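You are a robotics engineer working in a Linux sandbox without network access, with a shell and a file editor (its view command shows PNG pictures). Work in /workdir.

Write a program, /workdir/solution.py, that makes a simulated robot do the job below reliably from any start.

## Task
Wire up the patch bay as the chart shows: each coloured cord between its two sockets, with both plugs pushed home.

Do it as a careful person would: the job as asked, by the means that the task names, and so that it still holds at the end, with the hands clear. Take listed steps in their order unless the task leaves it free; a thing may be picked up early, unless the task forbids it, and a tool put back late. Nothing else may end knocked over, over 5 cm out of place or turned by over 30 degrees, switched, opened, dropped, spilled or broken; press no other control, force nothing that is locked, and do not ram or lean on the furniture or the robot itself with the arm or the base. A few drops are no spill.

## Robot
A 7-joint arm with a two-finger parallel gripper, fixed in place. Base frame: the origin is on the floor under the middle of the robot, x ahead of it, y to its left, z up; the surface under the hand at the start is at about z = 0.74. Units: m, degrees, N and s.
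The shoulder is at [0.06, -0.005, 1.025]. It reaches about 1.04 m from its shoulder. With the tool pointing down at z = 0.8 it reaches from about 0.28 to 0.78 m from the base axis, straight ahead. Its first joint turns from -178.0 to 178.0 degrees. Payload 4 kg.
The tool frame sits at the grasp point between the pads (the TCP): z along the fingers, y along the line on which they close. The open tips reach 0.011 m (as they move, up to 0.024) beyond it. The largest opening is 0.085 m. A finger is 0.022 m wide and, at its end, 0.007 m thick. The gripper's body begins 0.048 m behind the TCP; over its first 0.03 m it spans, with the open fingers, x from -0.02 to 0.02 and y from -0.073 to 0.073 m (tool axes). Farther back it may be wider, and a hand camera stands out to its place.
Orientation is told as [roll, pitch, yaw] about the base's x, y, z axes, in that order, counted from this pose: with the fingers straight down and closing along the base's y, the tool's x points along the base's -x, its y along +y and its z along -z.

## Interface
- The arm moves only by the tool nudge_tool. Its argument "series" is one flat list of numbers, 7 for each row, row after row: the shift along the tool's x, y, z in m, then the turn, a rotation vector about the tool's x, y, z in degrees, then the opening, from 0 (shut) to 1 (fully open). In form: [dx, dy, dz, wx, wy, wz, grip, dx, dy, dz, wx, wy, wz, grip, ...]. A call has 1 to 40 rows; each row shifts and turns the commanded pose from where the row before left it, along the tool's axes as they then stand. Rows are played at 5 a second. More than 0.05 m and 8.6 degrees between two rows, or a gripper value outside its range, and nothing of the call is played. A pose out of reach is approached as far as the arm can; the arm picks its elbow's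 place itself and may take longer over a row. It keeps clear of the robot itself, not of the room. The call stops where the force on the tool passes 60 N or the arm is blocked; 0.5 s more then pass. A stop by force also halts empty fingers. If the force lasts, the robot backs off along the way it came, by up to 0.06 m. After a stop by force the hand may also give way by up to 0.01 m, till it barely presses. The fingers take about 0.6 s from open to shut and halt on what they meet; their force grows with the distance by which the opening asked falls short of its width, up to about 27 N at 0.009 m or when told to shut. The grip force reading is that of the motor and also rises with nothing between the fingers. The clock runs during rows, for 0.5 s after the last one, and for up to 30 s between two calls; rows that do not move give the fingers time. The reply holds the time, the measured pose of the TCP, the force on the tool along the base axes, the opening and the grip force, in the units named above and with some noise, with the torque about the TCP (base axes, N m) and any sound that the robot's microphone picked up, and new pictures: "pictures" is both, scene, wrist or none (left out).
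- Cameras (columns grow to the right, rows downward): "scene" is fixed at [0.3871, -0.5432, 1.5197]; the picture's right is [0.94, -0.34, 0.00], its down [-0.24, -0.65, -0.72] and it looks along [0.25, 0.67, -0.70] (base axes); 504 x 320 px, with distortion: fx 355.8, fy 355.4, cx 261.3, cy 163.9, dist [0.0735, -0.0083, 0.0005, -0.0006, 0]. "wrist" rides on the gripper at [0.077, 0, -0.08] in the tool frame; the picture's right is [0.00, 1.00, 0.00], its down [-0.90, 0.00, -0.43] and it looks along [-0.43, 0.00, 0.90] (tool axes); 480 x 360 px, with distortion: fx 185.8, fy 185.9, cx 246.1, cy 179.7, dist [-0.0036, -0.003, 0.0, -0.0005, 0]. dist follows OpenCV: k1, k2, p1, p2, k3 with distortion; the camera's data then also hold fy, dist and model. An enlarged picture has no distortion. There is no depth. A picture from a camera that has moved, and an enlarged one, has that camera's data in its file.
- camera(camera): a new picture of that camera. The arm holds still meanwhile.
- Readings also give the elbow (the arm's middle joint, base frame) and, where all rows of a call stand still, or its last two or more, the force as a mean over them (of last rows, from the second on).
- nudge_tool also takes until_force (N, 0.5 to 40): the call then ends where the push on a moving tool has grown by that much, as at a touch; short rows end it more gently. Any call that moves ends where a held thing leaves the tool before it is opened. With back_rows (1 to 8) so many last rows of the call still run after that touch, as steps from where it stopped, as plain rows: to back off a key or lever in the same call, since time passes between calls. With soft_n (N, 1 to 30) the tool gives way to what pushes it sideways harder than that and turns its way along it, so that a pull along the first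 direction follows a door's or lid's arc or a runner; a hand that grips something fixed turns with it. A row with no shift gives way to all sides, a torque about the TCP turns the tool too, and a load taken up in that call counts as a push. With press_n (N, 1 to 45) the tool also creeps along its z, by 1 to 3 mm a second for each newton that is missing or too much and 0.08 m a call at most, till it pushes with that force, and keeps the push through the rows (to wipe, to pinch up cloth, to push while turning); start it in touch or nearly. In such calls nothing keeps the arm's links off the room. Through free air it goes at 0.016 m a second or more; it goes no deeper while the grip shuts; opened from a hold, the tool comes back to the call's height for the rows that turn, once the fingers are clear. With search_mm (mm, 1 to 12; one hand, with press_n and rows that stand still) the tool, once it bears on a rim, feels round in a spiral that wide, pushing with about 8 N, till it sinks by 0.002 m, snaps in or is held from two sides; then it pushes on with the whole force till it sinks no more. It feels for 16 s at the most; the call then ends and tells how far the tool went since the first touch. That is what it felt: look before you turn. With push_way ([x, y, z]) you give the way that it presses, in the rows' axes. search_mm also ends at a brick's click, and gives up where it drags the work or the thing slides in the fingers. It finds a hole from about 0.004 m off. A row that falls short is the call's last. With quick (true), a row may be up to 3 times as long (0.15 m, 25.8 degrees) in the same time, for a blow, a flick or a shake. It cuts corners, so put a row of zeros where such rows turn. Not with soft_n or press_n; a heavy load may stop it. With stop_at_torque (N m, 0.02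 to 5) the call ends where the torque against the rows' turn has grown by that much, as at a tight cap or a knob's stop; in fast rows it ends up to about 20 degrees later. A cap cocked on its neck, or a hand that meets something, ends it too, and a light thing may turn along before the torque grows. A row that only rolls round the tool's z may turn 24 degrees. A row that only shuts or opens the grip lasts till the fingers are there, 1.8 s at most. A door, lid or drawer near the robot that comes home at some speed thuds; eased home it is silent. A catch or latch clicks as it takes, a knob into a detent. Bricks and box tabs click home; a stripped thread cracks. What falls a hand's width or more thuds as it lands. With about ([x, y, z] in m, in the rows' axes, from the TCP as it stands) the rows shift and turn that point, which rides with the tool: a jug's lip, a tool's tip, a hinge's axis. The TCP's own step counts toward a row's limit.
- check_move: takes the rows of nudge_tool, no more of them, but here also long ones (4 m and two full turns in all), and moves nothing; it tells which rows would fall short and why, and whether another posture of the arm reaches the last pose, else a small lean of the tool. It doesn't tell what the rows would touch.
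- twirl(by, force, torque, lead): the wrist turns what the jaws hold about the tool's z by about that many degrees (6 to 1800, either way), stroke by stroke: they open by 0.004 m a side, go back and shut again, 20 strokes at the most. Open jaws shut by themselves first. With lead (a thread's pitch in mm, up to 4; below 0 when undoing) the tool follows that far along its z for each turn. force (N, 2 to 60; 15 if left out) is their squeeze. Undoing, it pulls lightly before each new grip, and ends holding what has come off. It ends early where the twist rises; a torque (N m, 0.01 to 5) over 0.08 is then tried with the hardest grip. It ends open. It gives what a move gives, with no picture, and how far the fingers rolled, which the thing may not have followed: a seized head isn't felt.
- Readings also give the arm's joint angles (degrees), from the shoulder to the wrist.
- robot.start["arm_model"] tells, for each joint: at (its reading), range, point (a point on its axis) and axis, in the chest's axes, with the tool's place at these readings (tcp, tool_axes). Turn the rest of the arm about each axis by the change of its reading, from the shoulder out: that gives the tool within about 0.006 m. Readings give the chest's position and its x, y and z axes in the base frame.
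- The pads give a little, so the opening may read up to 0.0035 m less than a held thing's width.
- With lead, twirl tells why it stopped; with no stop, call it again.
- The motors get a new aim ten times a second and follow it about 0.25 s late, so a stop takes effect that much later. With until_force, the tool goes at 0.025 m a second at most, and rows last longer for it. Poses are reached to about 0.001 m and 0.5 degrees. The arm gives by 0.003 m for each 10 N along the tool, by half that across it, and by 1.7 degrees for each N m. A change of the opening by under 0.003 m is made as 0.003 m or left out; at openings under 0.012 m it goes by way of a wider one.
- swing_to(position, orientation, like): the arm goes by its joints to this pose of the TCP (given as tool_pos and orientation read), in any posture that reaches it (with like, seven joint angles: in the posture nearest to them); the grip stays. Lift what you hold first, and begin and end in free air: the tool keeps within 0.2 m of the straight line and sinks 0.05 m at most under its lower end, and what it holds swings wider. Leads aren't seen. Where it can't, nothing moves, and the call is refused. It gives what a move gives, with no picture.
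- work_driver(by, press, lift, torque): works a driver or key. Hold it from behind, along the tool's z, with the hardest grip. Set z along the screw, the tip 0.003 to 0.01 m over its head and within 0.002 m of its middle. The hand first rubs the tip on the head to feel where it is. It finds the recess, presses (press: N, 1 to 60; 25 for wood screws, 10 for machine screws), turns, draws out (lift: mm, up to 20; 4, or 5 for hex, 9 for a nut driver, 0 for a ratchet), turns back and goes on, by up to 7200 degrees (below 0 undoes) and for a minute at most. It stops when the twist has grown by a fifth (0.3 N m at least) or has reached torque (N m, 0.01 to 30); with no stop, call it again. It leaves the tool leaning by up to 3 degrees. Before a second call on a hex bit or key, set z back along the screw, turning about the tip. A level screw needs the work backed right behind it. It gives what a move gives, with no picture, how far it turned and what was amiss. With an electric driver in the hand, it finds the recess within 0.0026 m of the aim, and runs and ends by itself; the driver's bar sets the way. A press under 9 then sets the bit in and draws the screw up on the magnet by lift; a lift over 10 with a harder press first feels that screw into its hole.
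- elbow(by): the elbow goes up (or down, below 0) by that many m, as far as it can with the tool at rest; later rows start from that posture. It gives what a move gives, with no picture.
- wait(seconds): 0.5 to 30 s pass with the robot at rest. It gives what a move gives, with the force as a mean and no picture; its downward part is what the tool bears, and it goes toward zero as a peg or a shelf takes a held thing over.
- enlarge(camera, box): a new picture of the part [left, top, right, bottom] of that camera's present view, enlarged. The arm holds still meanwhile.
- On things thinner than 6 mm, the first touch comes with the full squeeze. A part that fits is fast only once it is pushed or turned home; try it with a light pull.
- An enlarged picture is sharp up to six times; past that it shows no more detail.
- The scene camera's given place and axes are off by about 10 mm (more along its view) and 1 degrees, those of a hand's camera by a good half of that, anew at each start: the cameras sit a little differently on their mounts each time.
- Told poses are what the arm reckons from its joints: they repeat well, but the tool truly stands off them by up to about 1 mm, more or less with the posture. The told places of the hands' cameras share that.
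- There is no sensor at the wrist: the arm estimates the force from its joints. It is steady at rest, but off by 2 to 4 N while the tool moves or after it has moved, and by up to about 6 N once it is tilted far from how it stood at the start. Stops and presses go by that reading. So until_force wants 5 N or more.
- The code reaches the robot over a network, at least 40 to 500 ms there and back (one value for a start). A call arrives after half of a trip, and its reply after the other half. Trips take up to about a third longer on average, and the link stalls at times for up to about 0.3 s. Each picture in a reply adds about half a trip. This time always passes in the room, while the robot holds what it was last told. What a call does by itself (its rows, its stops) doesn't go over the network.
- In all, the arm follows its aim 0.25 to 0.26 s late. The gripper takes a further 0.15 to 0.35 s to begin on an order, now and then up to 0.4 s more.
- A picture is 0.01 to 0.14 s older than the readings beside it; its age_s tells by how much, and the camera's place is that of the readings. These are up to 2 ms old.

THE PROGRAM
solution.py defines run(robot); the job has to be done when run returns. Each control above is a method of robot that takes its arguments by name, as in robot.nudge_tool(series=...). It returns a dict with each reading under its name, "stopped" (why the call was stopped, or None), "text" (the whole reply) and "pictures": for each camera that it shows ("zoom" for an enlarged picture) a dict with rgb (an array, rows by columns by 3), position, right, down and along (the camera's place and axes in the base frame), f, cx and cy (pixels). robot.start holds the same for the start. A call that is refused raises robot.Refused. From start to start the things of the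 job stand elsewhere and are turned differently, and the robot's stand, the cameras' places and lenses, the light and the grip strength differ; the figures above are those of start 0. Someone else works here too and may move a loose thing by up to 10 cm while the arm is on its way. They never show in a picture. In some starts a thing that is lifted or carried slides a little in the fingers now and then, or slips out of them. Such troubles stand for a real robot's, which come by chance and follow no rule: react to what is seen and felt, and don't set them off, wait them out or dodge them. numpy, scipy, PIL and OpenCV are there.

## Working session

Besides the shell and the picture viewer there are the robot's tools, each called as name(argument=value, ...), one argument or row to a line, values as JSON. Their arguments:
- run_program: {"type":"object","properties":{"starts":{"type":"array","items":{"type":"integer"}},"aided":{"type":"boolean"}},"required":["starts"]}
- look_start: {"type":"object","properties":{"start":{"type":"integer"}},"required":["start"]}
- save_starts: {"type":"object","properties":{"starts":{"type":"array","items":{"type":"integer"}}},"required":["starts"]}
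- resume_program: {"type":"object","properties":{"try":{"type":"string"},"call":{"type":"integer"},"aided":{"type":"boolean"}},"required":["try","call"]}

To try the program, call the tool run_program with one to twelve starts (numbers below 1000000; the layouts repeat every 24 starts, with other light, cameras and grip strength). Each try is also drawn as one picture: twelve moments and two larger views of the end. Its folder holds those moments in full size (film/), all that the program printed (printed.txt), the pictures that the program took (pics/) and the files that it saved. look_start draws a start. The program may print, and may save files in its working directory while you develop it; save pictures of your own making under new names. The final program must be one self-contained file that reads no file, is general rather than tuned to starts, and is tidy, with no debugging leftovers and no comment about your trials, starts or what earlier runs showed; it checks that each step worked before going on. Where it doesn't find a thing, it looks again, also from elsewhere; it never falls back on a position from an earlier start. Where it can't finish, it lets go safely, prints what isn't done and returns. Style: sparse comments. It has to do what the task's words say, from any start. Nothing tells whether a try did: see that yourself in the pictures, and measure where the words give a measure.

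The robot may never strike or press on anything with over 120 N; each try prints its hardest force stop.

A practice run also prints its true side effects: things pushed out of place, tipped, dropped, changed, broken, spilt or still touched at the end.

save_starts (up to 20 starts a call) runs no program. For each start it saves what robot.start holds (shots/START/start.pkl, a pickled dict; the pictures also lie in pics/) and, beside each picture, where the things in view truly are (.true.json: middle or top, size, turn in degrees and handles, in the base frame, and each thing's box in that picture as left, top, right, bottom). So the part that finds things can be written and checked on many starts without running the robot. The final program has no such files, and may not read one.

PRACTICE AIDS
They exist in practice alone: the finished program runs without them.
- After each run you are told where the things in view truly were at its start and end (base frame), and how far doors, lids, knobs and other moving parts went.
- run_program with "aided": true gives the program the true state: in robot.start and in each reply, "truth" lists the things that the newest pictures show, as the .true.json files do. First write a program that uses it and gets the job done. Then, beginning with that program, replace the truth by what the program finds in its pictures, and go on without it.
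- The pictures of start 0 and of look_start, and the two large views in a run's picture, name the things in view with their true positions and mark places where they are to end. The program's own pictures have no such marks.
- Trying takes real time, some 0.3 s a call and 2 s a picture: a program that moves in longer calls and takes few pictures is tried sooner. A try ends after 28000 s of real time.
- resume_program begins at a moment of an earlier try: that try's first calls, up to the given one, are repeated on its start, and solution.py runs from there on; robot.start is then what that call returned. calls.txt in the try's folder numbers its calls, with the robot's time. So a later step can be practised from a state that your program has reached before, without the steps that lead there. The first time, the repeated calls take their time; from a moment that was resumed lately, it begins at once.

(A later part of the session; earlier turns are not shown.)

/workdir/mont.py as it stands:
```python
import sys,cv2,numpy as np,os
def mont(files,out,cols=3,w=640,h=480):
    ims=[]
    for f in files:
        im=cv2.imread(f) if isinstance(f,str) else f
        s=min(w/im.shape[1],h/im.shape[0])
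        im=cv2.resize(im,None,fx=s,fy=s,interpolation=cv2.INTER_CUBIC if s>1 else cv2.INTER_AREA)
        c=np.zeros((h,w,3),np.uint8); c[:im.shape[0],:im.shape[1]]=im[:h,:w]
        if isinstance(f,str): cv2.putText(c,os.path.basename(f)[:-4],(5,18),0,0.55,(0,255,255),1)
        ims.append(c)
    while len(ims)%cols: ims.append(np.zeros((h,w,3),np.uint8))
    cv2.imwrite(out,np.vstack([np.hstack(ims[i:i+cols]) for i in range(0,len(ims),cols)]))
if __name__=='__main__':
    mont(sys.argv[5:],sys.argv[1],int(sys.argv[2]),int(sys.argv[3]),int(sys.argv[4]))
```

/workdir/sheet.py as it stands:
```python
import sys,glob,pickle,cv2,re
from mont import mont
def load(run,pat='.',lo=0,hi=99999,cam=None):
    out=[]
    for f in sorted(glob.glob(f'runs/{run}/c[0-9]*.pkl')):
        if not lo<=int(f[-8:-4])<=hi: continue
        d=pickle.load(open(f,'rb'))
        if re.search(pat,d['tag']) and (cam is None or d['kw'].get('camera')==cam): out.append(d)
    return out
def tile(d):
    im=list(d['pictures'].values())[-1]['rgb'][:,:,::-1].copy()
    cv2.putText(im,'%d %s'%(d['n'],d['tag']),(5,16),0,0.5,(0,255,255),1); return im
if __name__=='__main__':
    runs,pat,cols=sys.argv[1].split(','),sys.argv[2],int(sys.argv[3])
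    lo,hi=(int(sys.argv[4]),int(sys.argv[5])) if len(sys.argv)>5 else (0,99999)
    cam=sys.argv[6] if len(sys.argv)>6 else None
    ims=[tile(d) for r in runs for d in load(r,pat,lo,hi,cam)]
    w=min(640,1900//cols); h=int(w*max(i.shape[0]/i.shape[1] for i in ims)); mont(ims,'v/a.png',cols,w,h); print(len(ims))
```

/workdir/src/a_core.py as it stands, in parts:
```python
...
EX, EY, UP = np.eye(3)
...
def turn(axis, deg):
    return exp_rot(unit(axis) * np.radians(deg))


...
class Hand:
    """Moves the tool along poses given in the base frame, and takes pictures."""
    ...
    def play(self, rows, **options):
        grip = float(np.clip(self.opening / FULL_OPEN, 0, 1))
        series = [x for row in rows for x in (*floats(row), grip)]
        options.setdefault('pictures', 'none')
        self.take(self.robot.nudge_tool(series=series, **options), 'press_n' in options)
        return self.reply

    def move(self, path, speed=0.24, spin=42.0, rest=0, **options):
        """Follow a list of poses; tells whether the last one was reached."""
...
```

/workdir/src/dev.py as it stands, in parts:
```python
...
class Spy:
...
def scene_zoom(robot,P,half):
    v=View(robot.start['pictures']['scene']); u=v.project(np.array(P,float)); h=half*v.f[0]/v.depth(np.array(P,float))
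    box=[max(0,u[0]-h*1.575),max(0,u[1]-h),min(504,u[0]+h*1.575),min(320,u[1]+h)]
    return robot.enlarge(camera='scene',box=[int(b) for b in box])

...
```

View /workdir/start0/pics/000_scene.png

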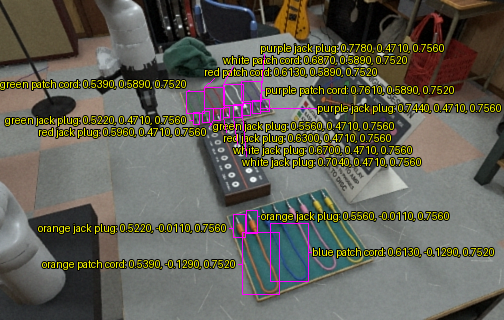

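View /workdir/v/a.png

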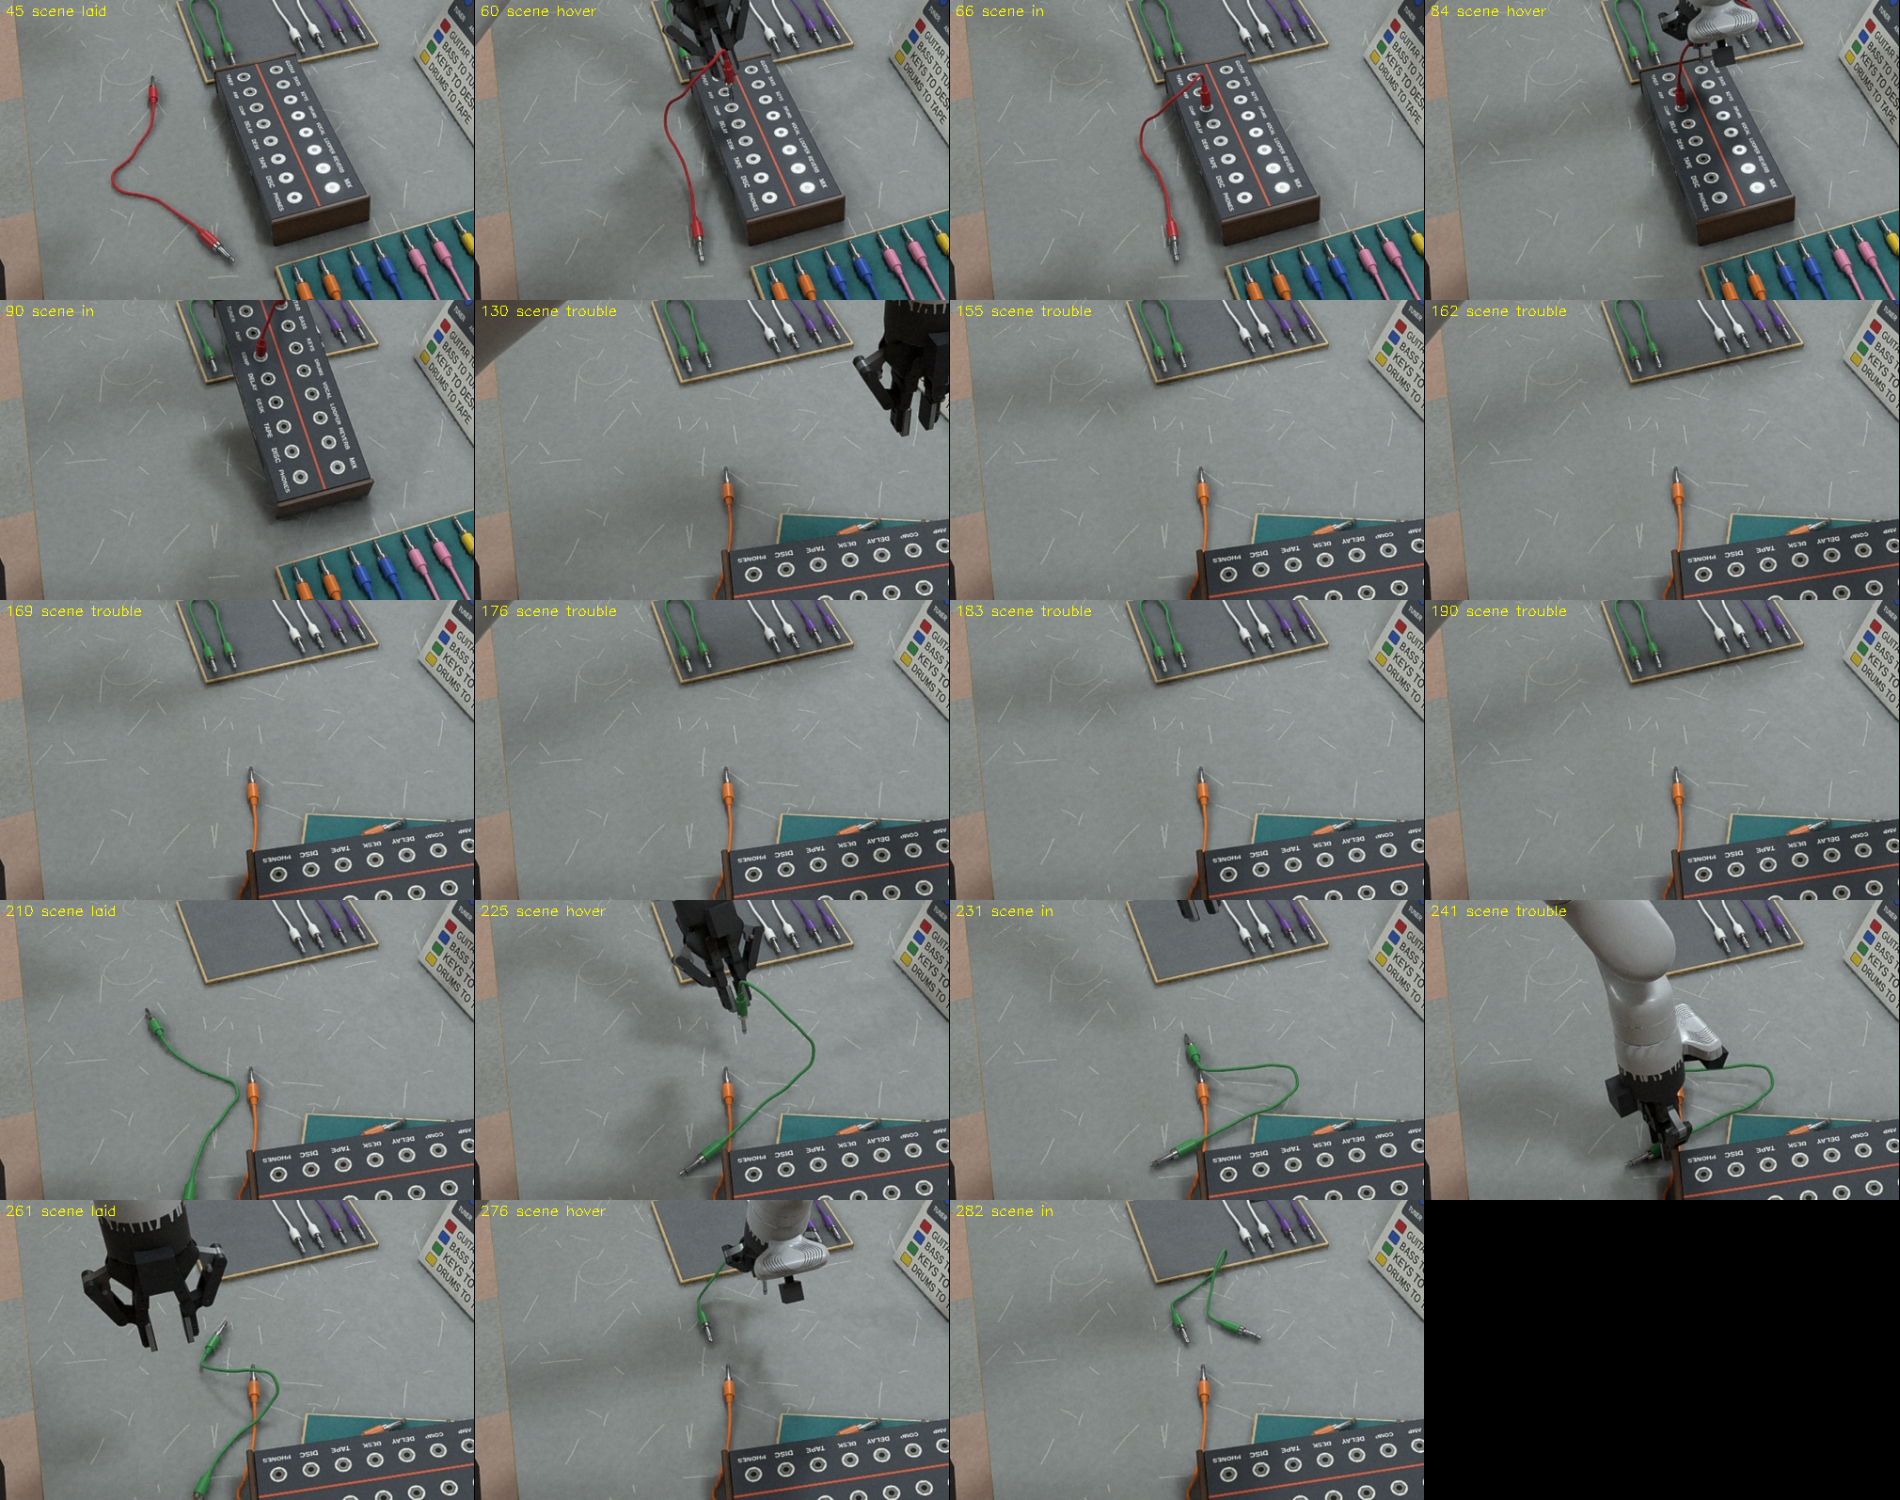

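```bash
cd /workdir && python3 sheet.py 008_start23 'scene (laid|hover|in)|hover|pushed' 5; grep -n "lean\|pushed\|plan\|==" runs/008_start23/log.txt | grep -v picture | head -60
```

```text
18
32:== red (0, 2) twin None laid False
38:plan 39 (np.float64(1.51), np.float64(0.57), array([-0.0018,  0.    ,  0.0182]), array([-1., -0., -0.]), False)
48:== red (0, 2) twin None laid False
54:plan 40 (np.float64(1.47), np.float64(0.71), array([-0.0018,  0.    ,  0.0187]), array([-1., -0.,  0.]), False)
64:== red (0, 2) twin None laid False
70:plan 0 None
75:== red (0, 2) twin None laid False
81:plan 0 None
86:== red (0, 2) twin None laid False
92:plan 0 None
97:== red (0, 2) twin None laid False
103:plan 0 None
108:== red (0, 2) twin None laid False
114:plan 0 None
119:== blue (0, 0) twin None laid False
125:plan 83 (np.float64(0.32), np.float64(0.3), array([0.0017, 0.    , 0.0182]), array([ 1.,  0., -0.]), False)
141:== blue (0, 0) twin None laid True
147:plan 22 (np.float64(0.48), np.float64(0.15), array([-0.0068,  0.    ,  0.0189]), array([ 0.5 , -0.  ,  0.87]), False)
159:lean 86
164:pushed [-1.5 -0.7 -1.3] True
169:== blue (1, 1) twin (0, 0) laid False
177:plan 16 (np.float64(1.07), np.float64(0.9), array([-0.0043,  0.    ,  0.0191]), array([ 0.69, -0.  ,  0.72]), False)
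187:== blue (1, 1) twin (0, 0) laid False
195:plan 8 (np.float64(2.0), np.float64(0.65), array([-0.0068,  0.    ,  0.0189]), array([0.5 , 0.  , 0.87]), True)
209:lean -64
214:pushed [-0.5 -1.4 13.6] False
219:== green (0, 4) twin None laid False
225:plan 130 (np.float64(1.25), np.float64(0.34), array([-0.0018,  0.    ,  0.0157]), array([-1., -0.,  0.]), False)
235:== green (0, 4) twin None laid False
241:plan 0 None
246:== green (0, 4) twin None laid False
252:plan 103 (np.float64(1.34), np.float64(0.6), array([-0.0018,  0.    ,  0.0192]), array([-1.,  0., -0.]), False)
270:== green (0, 4) twin None laid True
276:plan 26 (np.float64(0.31), np.float64(0.15), array([-0.0068, -0.    ,  0.0189]), array([0.5 , 0.  , 0.87]), False)
289:lean 116
295:pushed [ 0.4 -1.7 -0.4] True
301:== green (1, 2) twin (0, 4) laid False
309:plan 48 (np.float64(0.96), np.float64(0.4), array([-0.0032,  0.    ,  0.0158]), array([ 0.6, -0. ,  0.8]), False)
322:lean -139
328:pushed [-0.  -1.9  1.2] True
```

View /workdir/v/a.png

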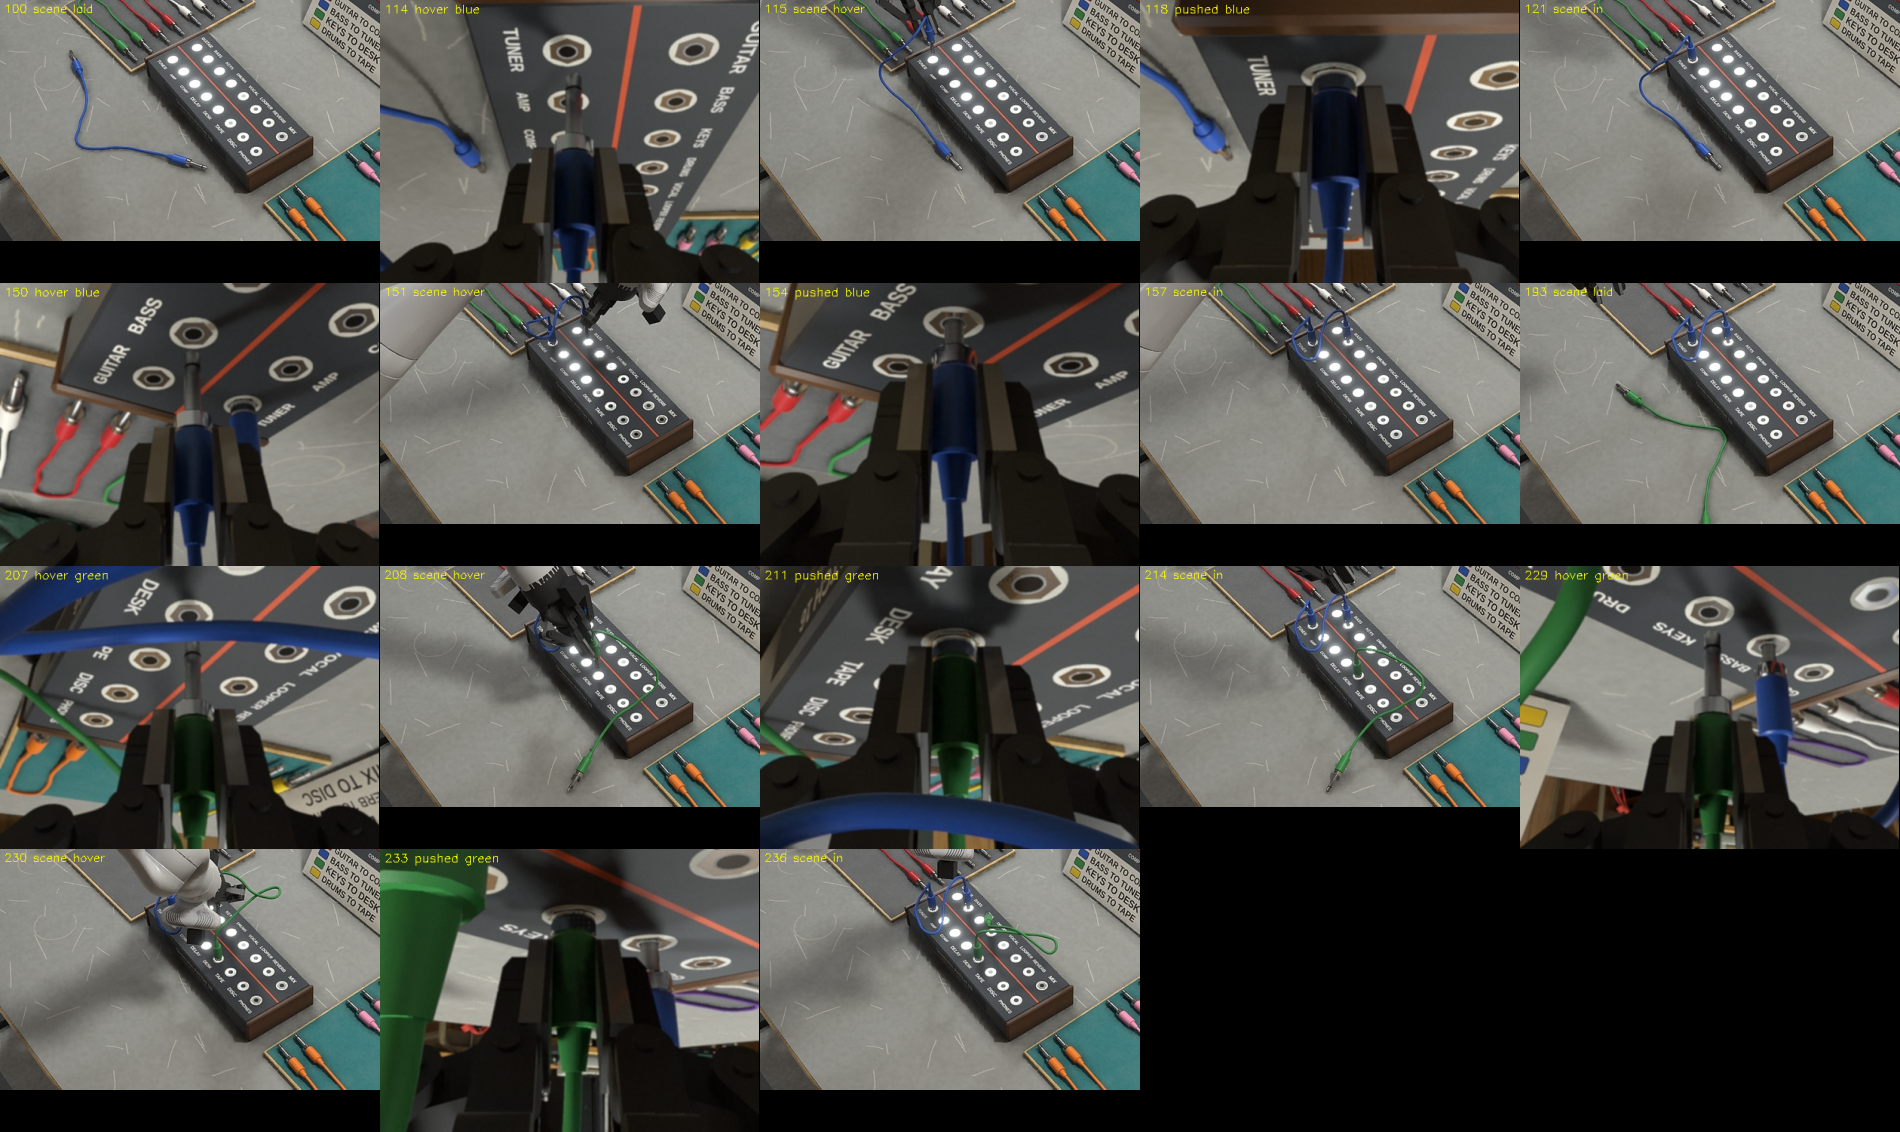

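```bash
cd /workdir && for s in 23 0 4 14; do echo "--- $s"; grep -A9 "^lean" runs/008_start$s/log.txt | grep -v picture | cut -c1-420 | head -34; done
```

```text
--- 23
lean 86
  #116 nu t=171 p=[562, 178, 849] o=[0, -30, -94] F=[-1, 0, 0] w=0.0139 q=[27, 54, -13, 66, 33, 83, 39] real 6/175 stopped in row 6: the force on the tool changed by as much as was asked; the commanded pose now lies on the row's line, as far along as the tool got
  #117 nu t=176 p=[561, 178, 819] o=[0, -32, -94] F=[-1, 0, 8] w=0.0139 q=[28, 58, -12, 65, 34, 82, 37] real 16/191 the tool went since the first touch: [-0.0016, 0.0003, -0.0302] | heard: snap | stopped in row 20: it sank and bears again, or is held from two sides; the commanded pose is now the measured one
pushed [-1.5 -0.7 -1.3] True
  #119 nu t=178 p=[561, 179, 819] o=[0, -32, -94] F=[0, -1, -1] w=0.0204 q=[28, 58, -12, 65, 34, 83, 37] real 3/195 
  #120 nu t=181 p=[560, 179, 1009] o=[0, -32, -94] F=[0, 0, -1] w=0.0204 q=[29, 47, -12, 51, 33, 104, 49] real 2/198 
--
lean -64
  #152 nu t=234 p=[617, 107, 838] o=[0, -30, 116] F=[0, -2, -2] w=0.0133 q=[-6, 57, -7, 62, -20, 77, -55] real 8/277 stopped in row 7: the force on the tool changed by as much as was asked; the commanded pose now lies on the row's line, as far along as the tool got
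  #153 nu t=252 p=[617, 106, 832] o=[-2, -30, 120] F=[-2, -2, 9] w=0.0133 q=[-7, 58, -8, 62, -20, 77, -51] real 54/330 the tool went since the first touch: [-0.0003, -0.0008, -0.0014]
pushed [-0.5 -1.4 13.6] False
  #155 nu t=254 p=[617, 107, 832] o=[-2, -30, 120] F=[-2, -1, 2] w=0.0213 q=[-6, 58, -8, 61, -20, 77, -51] real 4/335 
  #156 nu t=255 p=[616, 101, 1002] o=[0, -30, 119] F=[-2, -2, 2] w=0.0213 q=[-5, 50, -7, 46, -21, 100, -61] real 2/337 
--
lean 116
  in hand: believed [-7.8 -0.  19. ] 60 true [-5.9 -0.1 18.1] 59 tip err [-0.1 -3.   0.2] z 0.835
  #209 nu t=344 p=[544, 26, 837] o=[0, -30, -64] F=[-1, -3, 5] w=0.0139 q=[32, 38, 15, 106, 35, 39, 68] real 7/462 
  #210 nu t=348 p=[544, 25, 818] o=[0, -31, -64] F=[-2, -2, 11] w=0.0136 q=[33, 41, 16, 107, 36, 36, 65] real 13/475 the tool went since the first touch: [0.0, -0.0011, -0.0192] | heard: snap | stopped in row 15: it sank and bears again, or is held from two sides; the commanded pose is now the measured one
pushed [ 0.4 -1.7 -0.4] True
  in hand: believed [-7.8 -0.  19. ] 60 true [-6.   0.3 18.2] 59 tip err [ 0.5 -2.9  0.3] z 0.792
  #212 nu t=350 p=[544, 25, 818] o=[1, -31, -64] F=[-1, 0, 1] w=0.0213 q=[33, 41, 16, 107, 36, 36, 65] real 3/479 
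--
lean -139
  in hand: believed [-2.3  0.  16. ] 53 true [-1.2  3.1 17.1] 53 tip err [ 2.  -2.4  1.5] z 0.832
  #231 nu t=382 p=[600, 76, 837] o=[0, -37, 41] F=[-3, -2, 3] w=0.0133 q=[10, 38, 23, 115, -92, 40, -52] real 11/541 stopped in row 7: the force on the tool changed by as much as was asked; the commanded pose now lies on the row's line, as far along as the tool got
  #232 nu t=387 p=[599, 75, 819] o=[0, -40, 42] F=[-3, -3, 15] w=0.0133 q=[7, 41, 22, 117, -100, 42, -41] real 21/562 the tool went since the first touch: [-0.0007, -0.0011, -0.0182] | heard: snap | stopped in row 18: it sank and bears again, or is held from two sides; the commanded pose is now the measured one
pushed [-0.  -1.9  1.2] True
  in hand: believed [-2.3  0.  16. ] 53 true [-0.9  2.2 17.7] 51 tip err [2.4 0.1 2.2] z 0.792
  #234 nu t=388 p=[599, 75, 819] o=[0, -40, 42] F=[-1, -1, 2] w=0.0213 q=[7, 41, 22, 117, -100, 42, -41] real 7/571 
--- 0
lean 105
  in hand: believed [-7.2 -0.  18.5] 60 true [-6.8  0.6 19.4] 60 tip err [ 0.2 -0.2  1. ] z 0.834
  #61 nu t=108 p=[549, 308, 846] o=[0, -30, -75] F=[-2, -3, -2] w=0.0133 q=[31, 64, -38, 56, 55, 94, 38] real 6/121 stopped in row 6: the force on the tool changed by as much as was asked; the commanded pose now lies on the row's line, as far along as the tool got
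  #62 nu t=113 p=[548, 308, 818] o=[0, -32, -76] F=[-3, -2, 8] w=0.0133 q=[33, 66, -36, 55, 55, 93, 36] real 19/140 the tool went since the first touch: [0.0, 0.0, -0.0129] | heard: snap | stopped in row 20: it sank and bears again, or is held from two sides; the commanded pose is now the measured one
pushed [-0.2  0.1 -1.2] True
  in hand: believed [-7.2 -0.  18.5] 60 true [-7.2  0.3 18.8] 58 tip err [ 0.1 -1.5  0.3] z 0.792
  #64 nu t=115 p=[548, 308, 818] o=[0, -32, -76] F=[-2, -2, 2] w=0.0211 q=[33, 66, -36, 55, 55, 93, 36] real 3/144 
--
lean -90
  in hand: believed [-7.2 -0.  19.4] 60 true [-6.7 -0.8 19.4] 59 tip err [-1.2  1.1  0.2] z 0.835
  #85 nu t=161 p=[604, 353, 838] o=[0, -30, 89] F=[-2, -1, 6] w=0.0133 q=[13, 52, -14, 75, -24, 46, -95] real 9/212 
  #86 nu t=165 p=[604, 352, 819] o=[-1, -32, 90] F=[-2, -2, 13] w=0.0133 q=[10, 54, -17, 78, -26, 41, -90] real 15/228 the tool went since the first touch: [-0.0002, -0.0009, -0.0196] | heard: snap | stopped in row 17: it sank and bears again, or is held from two sides; the commanded pose is now the measured one
pushed [-0.7 -0.8 -1. ] True
  in hand: believed [-7.2 -0.  19.4] 60 true [-7.1  0.  20.1] 58 tip err [0.6 1.6 0.7] z 0.792
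  #88 nu t=166 p=[604, 352, 819] o=[-1, -32, 90] F=[0, 0, 2] w=0.0211 q=[10, 54, -17, 78, -26, 41, -90] real 5/234 
--
lean 105
  in hand: believed [-10.4   0.   19.3] 60 true [-10.1   0.5  19.6] 61 tip err [-0.6  0.2  0.4] z 0.836
  #226 nu t=354 p=[546, 236, 836] o=[0, -29, -75] F=[-1, -1, -1] w=0.0133 q=[33, 53, -15, 73, 39, 76, 44] real 5/561 stops so far: 3
  #227 nu t=373 p=[545, 242, 798] o=[-1, -29, -73] F=[-1, -2, 6] w=0.0136 q=[34, 56, -14, 73, 40, 72, 44] real 51/612 the tool went since the first touch: [-0.0007, 0.0056, -0.0034] | stops so far: 3
pushed [ -1.7   6.6 -19.7] False
  in hand: believed [-10.4   0.   19.3] 60 true [-11.3   0.9  16.8] 63 tip err [ 2.   2.1 -2.8] z 0.776
  #229 nu t=375 p=[545, 242, 798] o=[-1, -29, -73] F=[-2, -1, -2] w=0.0211 q=[34, 56, -14, 73, 40, 72, 44] real 4/617 stops so far: 3
--
lean -90
  in hand: believed [-6.5 -0.  18.9] 60 true [-6.1 -0.7 19.6] 60 tip err [-0.7  0.2  0.8] z 0.833
  #277 nu t=455 p=[604, 277, 835] o=[0, -30, 90] F=[-1, 0, 2] w=0.0133 q=[4, 50, -15, 81, -26, 46, -86] real 4/742 stops so far: 3
  #278 nu t=474 p=[603, 284, 796] o=[0, -30, 89] F=[1, -1, 7] w=0.0133 q=[6, 53, -14, 82, -27, 42, -84] real 45/787 the tool went since the first touch: [-0.0008, 0.0068, -0.0078] | stops so far: 3
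pushed [ -1.1   6.  -23.2] False
  in hand: believed [-6.5 -0.  18.9] 60 true [-2.8 -6.4 17.5] 45 tip err [16.2 15.1 -6.4] z 0.771
  #280 nu t=476 p=[603, 284, 796] o=[0, -30, 89] F=[0, 0, 0] w=0.0211 q=[6, 53, -14, 82, -27, 42, -84] real 3/791 stops so far: 3
--- 4
lean 89
  in hand: believed [-6.8  0.  18.9] 60 true [-6.3  0.  20.3] 60 tip err [-0.8  0.2  1.5] z 0.833
  #65 nu t=143 p=[582, 106, 838] o=[0, -30, -91] F=[0, 1, 2] w=0.0133 q=[36, 52, 18, 75, 14, 68, 60] real 7/140 stopped in row 7: the force on the tool changed by as much as was asked; the commanded pose now lies on the row's line, as far along as the tool got
  #66 nu t=150 p=[582, 106, 830] o=[0, -31, -92] F=[0, 0, 12] w=0.0133 q=[36, 54, 18, 73, 14, 69, 58] real 21/162 the tool went since the first touch: [0.0002, 0.0, -0.0083] | stopped in row 20: it sank and bears again, or is held from two sides; the commanded pose is now the measured one
pushed [ 0.3  0.5 10.6] False
  in hand: believed [-6.8  0.  18.9] 60 true [-6.3  0.4 20.2] 59 tip err [ 0.3 -0.3  1.4] z 0.802
  #68 nu t=152 p=[582, 106, 830] o=[0, -31, -92] F=[1, 0, 2] w=0.0211 q=[36, 54, 18, 73, 14, 69, 58] real 3/166 
--
lean -121
  in hand: believed [-6.   0.  18.2] 53 true [-4.4 -1.3 16.2] 52 tip err [ 3.4  2.3 -0.7] z 0.834
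  #87 nu t=185 p=[626, 152, 837] o=[0, -37, 59] F=[-2, 0, -2] w=0.0133 q=[-3, 42, -2, 100, -63, 34, -66] real 9/224 stopped in row 7: the force on the tool changed by as much as was asked; the commanded pose now lies on the row's line, as far along as the tool got
  #88 nu t=194 p=[628, 155, 816] o=[0, -36, 61] F=[-2, 0, 7] w=0.0133 q=[-3, 45, -3, 100, -64, 32, -64] real 37/262 the tool went since the first touch: [0.0016, 0.0021, -0.0206] | heard: snap | stopped in row 20: it sank and bears again, or is held from two sides; the commanded pose is now the measured one
pushed [ 1.1  2.6 -0.7] True
  in hand: believed [-6.   0.  18.2] 53 true [-3.7 -0.9 16.1] 54 tip err [-0.1  2.8 -0.3] z 0.792
  #90 nu t=196 p=[628, 155, 816] o=[0, -36, 61] F=[-2, -2, -3] w=0.0207 q=[-3, 45, -3, 100, -64, 32, -64] real 5/268 
--
lean 104
  #145 nu t=288 p=[579, 183, 836] o=[0, -30, -76] F=[1, 0, -1] w=0.0144 q=[30, 52, -10, 74, 38, 72, 50] real 4/429 
  #146 nu t=307 p=[585, 184, 800] o=[0, -30, -76] F=[0, 1, 7] w=0.0144 q=[30, 56, -9, 74, 38, 69, 48] real 38/466 the tool went since the first touch: [0.0056, 0.0001, -0.003]
pushed [  6.3   0.5 -18.5] False
  #148 nu t=309 p=[584, 183, 800] o=[0, -30, -76] F=[-1, 1, 1] w=0.0207 q=[30, 56, -9, 74, 38, 69, 48] real 2/469 
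  #149 nu t=311 p=[585, 180, 1006] o=[0, -30, -76] F=[1, 1, 1] w=0.0207 q=[29, 42, -11, 60, 34, 92, 63] real 2/472 
--
lean -76
  #170 nu t=356 p=[639, 110, 832] o=[0, -44, 105] F=[0, 0, 0] w=0.0133 q=[1, 63, 22, 60, -57, 90, -44] real 4/525 
  #171 nu t=375 p=[645, 112, 798] o=[0, -45, 105] F=[-1, -1, 6] w=0.0133 q=[-1, 67, 20, 58, -57, 88, -44] real 42/567 the tool went since the first touch: [0.0054, 0.0018, -0.0025]
pushed [  6.1   2.6 -18.3] False
  #173 nu t=377 p=[645, 112, 798] o=[0, -45, 105] F=[-1, 0, -2] w=0.0211 q=[-1, 67, 20, 58, -57, 88, -44] real 3/572 
  #174 nu t=379 p=[645, 111, 1005] o=[0, -44, 104] F=[0, 1, -1] w=0.0211 q=[-1, 53, 21, 48, -55, 104, -61] real 1/573 
--
lean 119
  in hand: believed [-7.3 -0.  19.7] 60 true [-6.  -0.8 22.3] 59 tip err [ 0.1 -0.2  2.9] z 0.833
  #211 nu t=453 p=[573, 27, 836] o=[0, -30, -61] F=[-1, 0, 0] w=0.0137 q=[37, 41, 25, 102, 23, 36, 82] real 5/673 
  #212 nu t=472 p=[579, 25, 804] o=[1, -30, -61] F=[-1, 1, 7] w=0.0133 q=[35, 45, 24, 103, 25, 31, 79] real 45/718 the tool went since the first touch: [0.005, -0.0031, -0.001]
--- 14
lean 106
  in hand: believed [-6.8 -0.  18.3] 60 true [-6.   0.2 19.2] 60 tip err [-0.9 -0.2  1.2] z 0.834
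  #60 nu t=102 p=[547, 309, 838] o=[0, -30, -74] F=[-2, -3, 7] w=0.0136 q=[34, 61, -29, 58, 49, 89, 41] real 7/114 
  #61 nu t=106 p=[547, 309, 819] o=[0, -31, -74] F=[-2, -3, 15] w=0.0136 q=[35, 63, -28, 58, 49, 88, 39] real 14/128 the tool went since the first touch: [-0.0002, -0.0001, -0.0189] | heard: snap | stopped in row 18: it sank and bears again, or is held from two sides; the commanded pose is now the measured one
pushed [0.  0.8 0.4] True
  in hand: believed [-6.8 -0.  18.3] 60 true [-5.5 -0.3 19.5] 59 tip err [ 0.1 -1.4  1.7] z 0.792
  #63 nu t=108 p=[547, 309, 819] o=[0, -31, -74] F=[0, -2, 2] w=0.0212 q=[35, 63, -28, 58, 49, 88, 39] real 2/131 
--
lean -89
  in hand: believed [-7.5 -0.  19.7] 60 true [-6.7  0.2 20.8] 61 tip err [ 0.4 -0.4  1.4] z 0.834
  #86 nu t=164 p=[602, 355, 839] o=[0, -30, 91] F=[-3, 2, 1] w=0.0132 q=[12, 52, -14, 75, -24, 46, -93] real 7/201 
  #87 nu t=168 p=[602, 355, 819] o=[0, -32, 91] F=[-4, 1, 8] w=0.0132 q=[11, 54, -16, 76, -26, 43, -90] real 15/216 the tool went since the first touch: [0.0003, -0.0002, -0.0193] | heard: snap | stopped in row 18: it sank and bears again, or is held from two sides; the commanded pose is now the measured one
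pushed [-0.  -0.1 -0.4] True
  in hand: believed [-7.5 -0.  19.7] 60 true [-7.3  0.4 20.8] 59 tip err [0.9 0.5 1.1] z 0.792
  #89 nu t=174 p=[603, 355, 818] o=[0, -32, 91] F=[-1, 2, -4] w=0.0200 q=[11, 54, -16, 76, -26, 43, -90] real 19/236 
--
lean 166
  in hand: believed [-6.9 -0.  19.9] 46 true [-5.6 -0.4 21. ] 46 tip err [0.2 0.7 1.7] z 0.833
  #188 nu t=314 p=[534, 224, 832] o=[0, -44, -14] F=[-1, -1, -1] w=0.0140 q=[19, 47, -38, 118, 101, 62, 36] real 5/444 
  #189 nu t=332 p=[540, 220, 800] o=[1, -44, -15] F=[-3, -1, 7] w=0.0132 q=[20, 51, -35, 119, 108, 62, 30] real 54/498 the tool went since the first touch: [0.0054, -0.0028, -0.0011]
pushed [  5.5  -2.1 -16.5] False
  in hand: believed [-6.9 -0.  19.9] 46 true [-6.2 -0.4 20.1] 47 tip err [-0.   0.9  0.5] z 0.776
  #191 nu t=334 p=[540, 220, 800] o=[1, -44, -15] F=[-2, 0, -1] w=0.0212 q=[21, 51, -35, 119, 108, 62, 30] real 4/502 
```

```bash
cd /workdir && for s in 23 0 4 14; do echo "--- $s"; grep -E "^(CAL|pair|above|around|TROUBLE)" runs/008_start$s/log.txt | cut -c1-200 | head -24; done; python3 - <<'E'
import pickle
d=pickle.load(open('/workdir/runs/008_start0/c0087.pkl','rb'))
print(d['state'].keys()); print(d['state']['text'])
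E
sed -n 80,95p runs/008_start0/calls.txt | cut -c1-200
```

```text
--- 23
CAL [ 0.0002 -0.0009 -0.0185 -0.0035 -0.0214  0.0084] [0.5781 0.0289 0.7845] -3.88 6 0.15
pair 0.93[-1, 254, 13]-89/0 0.92[33, 256, 11]-87/-5  err [0.0, -0.3, -3.2] 0 (true slope 0)
above 0.86[33, 255, 11]-91/-5 [-0.  -1.2  0. ]  err [0.3, -2.3, -5.1] 6 (true slope 0)
TROUBLE the fingers met something beside the plug
pair 0.93[-1, 254, 13]-89/-2 0.92[33, 256, 11]-87/-8  err [0.1, -0.5, -3.8] 2 (true slope 0)
above 0.86[33, 255, 11]-91/-8 [-0.  -0.9  0. ]  err [0.5, -2.3, -5.4] 9 (true slope 0)
TROUBLE the fingers met something beside the plug
pair 0.93[32, 256, 14]-89/0 0.93[-2, 254, 14]-89/0  err [-0.3, -1.1, -2.7] 1 (true slope 0)
TROUBLE no clear grasp
pair 0.93[-1, 254, 14]-89/0 0.92[32, 257, 13]-89/-1  err [0.2, 0.1, -2.3] 1 (true slope 0)
TROUBLE no clear grasp
pair 0.93[33, 256, 12]-89/0 0.92[-2, 254, 13]-89/0  err [0.1, -1.2, -4.3] 1 (true slope 0)
TROUBLE no clear grasp
pair 0.93[-1, 254, 14]-89/0 0.93[33, 257, 13]-89/-1  err [0.2, 0.0, -2.3] 1 (true slope 0)
TROUBLE no clear grasp
pair 0.93[-2, 254, 14]-89/0 0.93[32, 256, 14]-89/0  err [-0.1, -0.4, -2.3] 1 (true slope 0)
TROUBLE no clear grasp
pair 0.89[39, -256, 16]89/0 0.89[73, -255, 16]89/0 
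above 0.92[40, -255, 16]88/0 [1.  1.3 0. ] 
around 0.92[40, -255, 16]88/0 [0.2 0.3 0. ] 
pair 0.91[-167, 259, 7]76/0 
above 0.90[-165, 257, 7]76/0 [ 1.6 -1.6  0. ] 
around 0.89[-164, 257, 7]76/0 [ 1.1 -0.1  0. ] 
pair 0.86[-106, -31, 9]-88/-5 
--- 0
CAL [-0.0003 -0.0069 -0.0096  0.0036  0.0135  0.0084] [0.5776 0.2361 0.785 ] -0.45 6 0.06
pair 0.96[17, 248, 16]-90/0 0.95[51, 248, 16]-90/0  err [0.7, -0.6, -0.2] 1 (true slope 0)
above 0.94[51, 250, 16]-90/0 [0.1 1.7 0. ]  err [0.7, 1.1, -0.2] 0 (true slope 0)
around 0.93[51, 250, 16]-90/0 [0.2 0.1 0. ]  err [0.9, 1.2, -0.2] 0 (true slope 0)
pair 0.95[-162, 186, 7]81/0  err [-1.4, -0.5, -0.6] 8 (true slope -2)
above 0.93[-162, 186, 7]81/0 [-0. -0.  0.]  err [-1.4, -0.5, -0.6] 8 (true slope -2)
around 0.92[-162, 186, 7]81/0 [0.3 0.1 0. ]  err [-1.1, -0.4, -0.6] 8 (true slope -2)
pair 0.92[-124, -123, 7]-95/0  err [0.3, 0.5, -0.4] 1 (true slope 0)
above 0.92[-124, -123, 7]-95/0 [-0.3  0.2  0. ]  err [0.1, 0.7, -0.4] 0 (true slope 0)
around 0.91[-124, -123, 7]-96/0 [-0.1 -0.   0. ]  err [-0.1, 0.6, -0.4] 0 (true slope 0)
pair  
pair 0.40[137, -206, 18]62/9 0.40[127, -193, 10]51/14 
pair  
pair  
pair 0.20[82, -242, 26]-8/-30 
pair 0.20[84, -242, 23]-3/-24 
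TROUBLE no loose blue plug was found
pair 0.19[84, -240, 21]-22/-22 
pair 0.21[82, -242, 27]-8/-30 
pair 0.59[299, 108, 56]51/-47 
TROUBLE no clear grasp
pair 0.58[299, 108, 56]-39/-47 
TROUBLE no clear grasp
pair 0.58[299, 107, 56]-39/-47 
--- 4
CAL [-0.005   0.0018  0.0049 -0.0099  0.0041  0.0218] [0.6073 0.0328 0.7845] -0.6 6 0.07
pair 0.96[36, 253, 16]-90/0 0.96[70, 253, 15]-89/-2  err [-0.1, 0.6, -0.9] 0 (true slope 0)
above 0.92[36, 254, 16]-89/0 [0.3 1.4 0. ]  err [0.2, 1.9, -0.9] 0 (true slope 0)
around 0.89[36, 254, 16]-90/0 [ 0.2 -0.   0. ]  err [0.4, 1.9, -0.9] 1 (true slope 0)
pair 0.95[-166, 187, 7]95/0  err [1.7, -0.2, -1.0] 6 (true slope -2)
above 0.93[-165, 186, 7]94/0 [ 0.6 -0.5  0. ]  err [2.3, -0.7, -1.0] 6 (true slope -2)
around 0.90[-165, 186, 7]94/0 [ 0.1 -0.   0. ]  err [2.4, -0.7, -1.0] 6 (true slope -2)
pair 0.93[-156, -79, 9]-155/-5  err [-0.9, 6.0, -3.3] 23 (true slope -11)
above 0.94[-156, -80, 9]-156/-5 [ 0.5 -0.7  0. ]  err [-0.4, 5.3, -3.3] 22 (true slope -11)
around 0.93[-156, -80, 9]-156/-5 [-0.2 -0.3  0. ]  err [-0.6, 5.0, -3.3] 22 (true slope -11)
pair 0.66[109, -301, 7]91/0 0.65[105, -290, 7]97/0 0.47[142, -293, 17]93/1 
TROUBLE the way to the plug was blocked
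pair 0.93[140, -297, 16]93/1 
above 0.78[140, -294, 16]94/1 [0.7 3.2 0. ] 
TROUBLE the fingers met something beside the plug
pair 0.94[140, -297, 15]93/0 
above 0.87[141, -296, 15]93/0 [0.6 1.5 0. ] 
around 0.82[140, -295, 15]94/0 [-0.4  0.9  0. ] 
pair 0.95[-164, 259, 7]105/0 
above 0.88[-164, 258, 7]104/0 [ 0.6 -0.6  0. ] 
around 0.85[-164, 259, 7]104/0 [0.  0.6 0. ] 
pair 0.93[-149, 25, 7]148/0 
above 0.89[-149, 26, 7]148/0 [0.5 0.5 0. ] 
around 0.86[-149, 26, 7]148/0 [0.2 0.3 0. ] 
--- 14
CAL [-0.0026  0.0039 -0.0013 -0.0025  0.0086 -0.0025] [0.5782 0.2377 0.7849] 1.18 6 0.08
pair 0.96[21, 247, 15]-88/0 0.96[55, 247, 16]-88/0  err [0.2, -0.6, -0.7] 1 (true slope 0)
above 0.94[55, 248, 16]-88/0 [0.1 0.9 0. ]  err [0.2, 0.1, -0.5] 1 (true slope 0)
around 0.93[55, 248, 16]-88/0 [0.1 0.2 0. ]  err [0.4, 0.4, -0.5] 1 (true slope 0)
pair 0.95[-163, 182, 7]80/0  err [-2.4, -1.0, -0.9] 10 (true slope -3)
above 0.92[-163, 182, 7]79/0 [-0.1 -0.3  0. ]  err [-2.4, -1.3, -0.9] 10 (true slope -3)
around 0.90[-163, 182, 7]80/0 [ 0.1 -0.3  0. ]  err [-2.4, -1.6, -0.9] 10 (true slope -3)
pair 0.94[-126, -129, 7]-89/0  err [-0.5, -0.8, -0.5] 0 (true slope 0)
above 0.91[-125, -129, 7]-89/0 [0.4 0.8 0. ]  err [-0.1, -0.0, -0.5] 0 (true slope 0)
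around 0.90[-125, -128, 7]-89/0 [0.4 0.4 0. ]  err [0.2, 0.4, -0.5] 1 (true slope 0)
pair 0.47[46, -264, 17]90/0 0.47[12, -263, 17]91/3 
pair 0.64[315, 159, 120]156/-4 0.56[275, 170, 56]55/-45 
TROUBLE no clear grasp
pair 0.70[315, 155, 130]84/-67 0.57[275, 170, 56]54/-43 
TROUBLE no clear grasp
pair 0.69[315, 155, 129]92/-66 0.57[274, 170, 56]55/-43 
TROUBLE no clear grasp
pair 0.70[315, 155, 130]85/-66 0.57[274, 170, 57]55/-44 
TROUBLE no clear grasp
pair 0.70[315, 155, 129]86/-66 0.57[275, 170, 56]55/-44 
TROUBLE no clear grasp
pair 0.69[315, 155, 130]87/-67 0.57[275, 170, 56]55/-44 
TROUBLE no clear grasp
pair 0.70[315, 155, 129]86/-66 0.57[275, 171, 55]55/-44 
dict_keys(['stopped', 'text', 'clock', 'tool_pos', 'orientation', 'wrist_force', 'mean force', 'moment', 'gripper_width', 'finger_force', 'joint angles', 'elbow', "joints allow a turn about the tool's z of", 'the tool went since the first touch', 'chest position', 'chest axes', 'heard', 'stopped in row 17'])
clock: 164.6
tool_pos: [0.6038, 0.3522, 0.8187]
orientation: [-0.8, -32.4, 90.2]
wrist_force: [-0.6, 0.4, 2.2]
mean force: [-2.03, -2.13, 12.58]
moment: [-0.03, 0.06, 0.22]
gripper_width: 0.0133
finger_force: 26.7
joint angles: [10.1, 53.6, -16.7, 77.9, -26.2, 40.9, -90.2]
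elbow: [0.3931, 0.0529, 1.276]
joints allow a turn about the tool's z of: [100.0, -330.0]
the tool went since the first touch: [-0.0002, -0.0009, -0.0196]
chest position: [0.0001, 0.0, 1.0248]
chest axes: [[1.0, 0.0, 0.0], [0.0, 1.0, 0.0], [0.0, 0.0, 1.0]]
heard: snap
stopped in row 17: it sank and bears again, or is held from two sides; the commanded pose is now the measured one
80 152.4 s nudge_tool
81 152.6 s enlarge
82 157.9 s nudge_tool
83 158.1 s enlarge
84 158.4 s enlarge
85 160.6 s nudge_tool
86 164.6 s nudge_tool
87 164.8 s enlarge
88 166.2 s nudge_tool
89 167.9 s nudge_tool
90 168.2 s enlarge
91 173.4 s nudge_tool
92 174.1 s enlarge
93 176.7 s nudge_tool
94 176.9 s enlarge
95 181.3 s nudge_tool
```

```bash
cd /workdir && cat > src/x_hook.py <<'E'

def run(robot):
    print(sorted(robot.start.keys()), list(robot.start.get('pictures',{})))
    robot = Spy(robot)
    if 'wrist' not in robot.start.get('pictures', {}):
        robot.start = {**robot.start, 'pictures': {**robot.camera(camera='wrist')['pictures'], **robot.camera(camera='scene')['pictures']}}
    hand = Hand(robot); hand.opening = 0.021
    def tell(tag):
        r = hand.reply
        print(tag, r['tool_pos'], r['orientation'], 'F', r['wrist_force'], r.get('mean force'), 'M', r['moment'], r['stopped'])
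    def pic(tag):
        robot.tag = tag; scene_zoom(robot, [0.6, 0.33, 0.88], 0.13)
    hand.play([np.zeros(6)] * 3); tell('rest'); pic('rest')
    p, R = hand.aim
    hand.move([(p - 0.05 * R[:, 2], R)], speed=0.025, until_force=6); tell('back'); pic('back')
    hand.move([(np.array([*hand.aim[0][:2], 0.98]), R)], speed=0.025, until_force=6); tell('up'); pic('up')
    hand.play([np.zeros(6)] * 3); tell('rest')
    if hand.p[2] < 0.97:
        for k in range(3):
            hand.move([(hand.aim[0] + 0.003 * UP, R)], speed=0.01, rest=4); tell('pull')
        pic('pull')
        hand.move([(hand.aim[0] - 0.04 * UP, R)], speed=0.05, rest=4); tell('slack'); pic('slack')
        p = hand.aim[0]
        for yaw in (45, 90):
            hand.move([(p, turn(UP, yaw) @ R)], spin=25, rest=3); tell('yaw'); pic('yaw %d' % yaw)
        hand.move([(np.array([*p[:2], 0.98]), hand.aim[1])], speed=0.025, until_force=6); tell('up'); pic('up')
E
cat src/a_core.py src/b_bay.py src/c_sight.py src/d_plan.py src/dev.py src/x_hook.py > solution.py && python3 -m py_compile solution.py && echo ok
```

```text
ok
```

resume_program(
  try="008_start0",
  call=88,
  aided=true,
)

```text
start 0: the program ran to its end; ended at 195 s after 21 calls; force stops 0; side effects: bay red lead is still touched; picture: runs/009_start0/film.png
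truly, at the start (base frame, m): orange patch cord middle [0.539, -0.129, 0.752]; orange jack plug middle [0.522, -0.011, 0.756], turned -179.0 degrees; orange jack plug middle [0.556, -0.011, 0.756], turned -180.0 degrees; green patch cord middle [0.539, 0.589, 0.752]; green jack plug middle [0.522, 0.471, 0.756], turned 0.0 degrees; green jack plug middle [0.556, 0.471, 0.756], turned -1.0 degrees; red patch cord middle [0.613, 0.589, 0.752]; red jack plug middle [0.596, 0.471, 0.756], turned -1.0 degrees; red jack plug middle [0.63, 0.471, 0.756], turned -180.0 degrees; white patch cord middle [0.687, 0.589, 0.752]; white jack plug middle [0.67, 0.471, 0.756], turned 0.0 degrees; white jack plug middle [0.704, 0.471, 0.756], turned -1.0 degrees; purple patch cord middle [0.761, 0.589, 0.752]; purple jack plug middle [0.744, 0.471, 0.756], turned -1.0 degrees; purple jack plug middle [0.778, 0.471, 0.756], turned -180.0 degrees; blue patch cord middle [0.613, -0.129, 0.752]
truly, at the end (base frame, m): orange patch cord middle [0.539, -0.129, 0.752]; orange jack plug middle [0.522, -0.011, 0.756], turned -179.0 degrees; orange jack plug middle [0.556, -0.011, 0.756], turned -180.0 degrees; green patch cord middle [0.539, 0.589, 0.753]; green jack plug middle [0.521, 0.471, 0.756], turned -180.0 degrees; green jack plug middle [0.553, 0.471, 0.756], turned 179.0 degrees; red patch cord middle [0.616, 0.33, 0.892]; red jack plug middle [0.604, 0.369, 0.792], turned -157.0 degrees; red jack plug middle [0.552, 0.293, 0.792], turned 81.0 degrees; white patch cord middle [0.687, 0.589, 0.752]; white jack plug middle [0.67, 0.471, 0.756], turned 0.0 degrees; white jack plug middle [0.704, 0.471, 0.756], turned -1.0 degrees; purple patch cord middle [0.761, 0.589, 0.752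]; purple jack plug middle [0.744, 0.471, 0.756], turned -1.0 degrees; purple jack plug middle [0.778, 0.471, 0.756], turned -180.0 degrees; blue patch cord middle [0.613, -0.129, 0.752]
['arm_model', 'chest axes', 'chest position', 'clock', 'elbow', 'finger_force', 'gripper_width', 'joint angles', "joints allow a turn about the tool's z of", 'mean force', 'moment', 'orientation', 'pictures', 'stopped', 'text', 'tool_pos', 'truth', 'wrist_force'] []
rest [0.604, 0.3524, 0.8186] [-0.8, -32.3, 90.2] F [0.1, -0.8, 1.6] [0.2, -0.58, 1.72] M [-0.03, 0.06, 0.19] None
back [0.6028, 0.3258, 0.8607] [-0.8, -32.3, 90.2] F [0.3, 0.2, -0.5] None M [-0.19, 0.11, 0.09] None
up [0.6026, 0.3274, 0.8804] [-0.4, -32.2, 90.2] F [-0.8, 0.9, -2.4] None M [-0.04, 0.15, 0.12] stopped in row 7: the force on the tool changed by as much as was asked; the commanded pose now lies on the row's line, as far along as the tool got
rest [0.6035, 0.3265, 0.88] [-0.9, -32.1, 90.5] F [0.3, 1.0, -2.3] [-0.2, 0.97, -2.33] M [-0.08, 0.38, 0.21] None
pull [0.6029, 0.3262, 0.8823] [-1.3, -32.2, 90.4] F [-0.4, 1.5, -4.2] [-0.59, 1.52, -4.19] M [-0.01, 0.28, 0.16] None
pull [0.6022, 0.3267, 0.8844] [-1.2, -32.2, 90.3] F [-1.2, 2.0, -5.3] [-1.23, 1.93, -5.33] M [-0.08, 0.18, 0.08] None
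pull [0.6019, 0.3273, 0.8862] [-1.0, -32.1, 90.2] F [-0.7, 3.4, -6.8] [-0.85, 3.46, -6.91] M [-0.24, 0.45, 0.19] None
slack [0.6036, 0.3257, 0.8498] [-1.4, -32.3, 90.3] F [1.7, -2.0, 1.3] [1.73, -2.12, 1.35] M [0.04, 0.26, 0.26] None
yaw [0.6032, 0.3256, 0.8496] [-1.4, -32.0, 135.1] F [-0.2, 0.2, 1.3] [-0.15, 0.15, 1.43] M [-0.19, 0.03, 0.02] None
yaw [0.603, 0.3253, 0.8505] [-1.1, -31.9, 153.2] F [0.4, 0.2, 0.0] None M [-0.14, 0.2, -0.01] None
up [0.5993, 0.3253, 0.8762] [-0.7, -31.7, 152.9] F [-0.9, 0.6, -0.6] None M [-0.29, 0.14, 0.06] stopped in row 8: the force on the tool changed by as much as was asked; the commanded pose now lies on the row's line, as far along as the tool got
```

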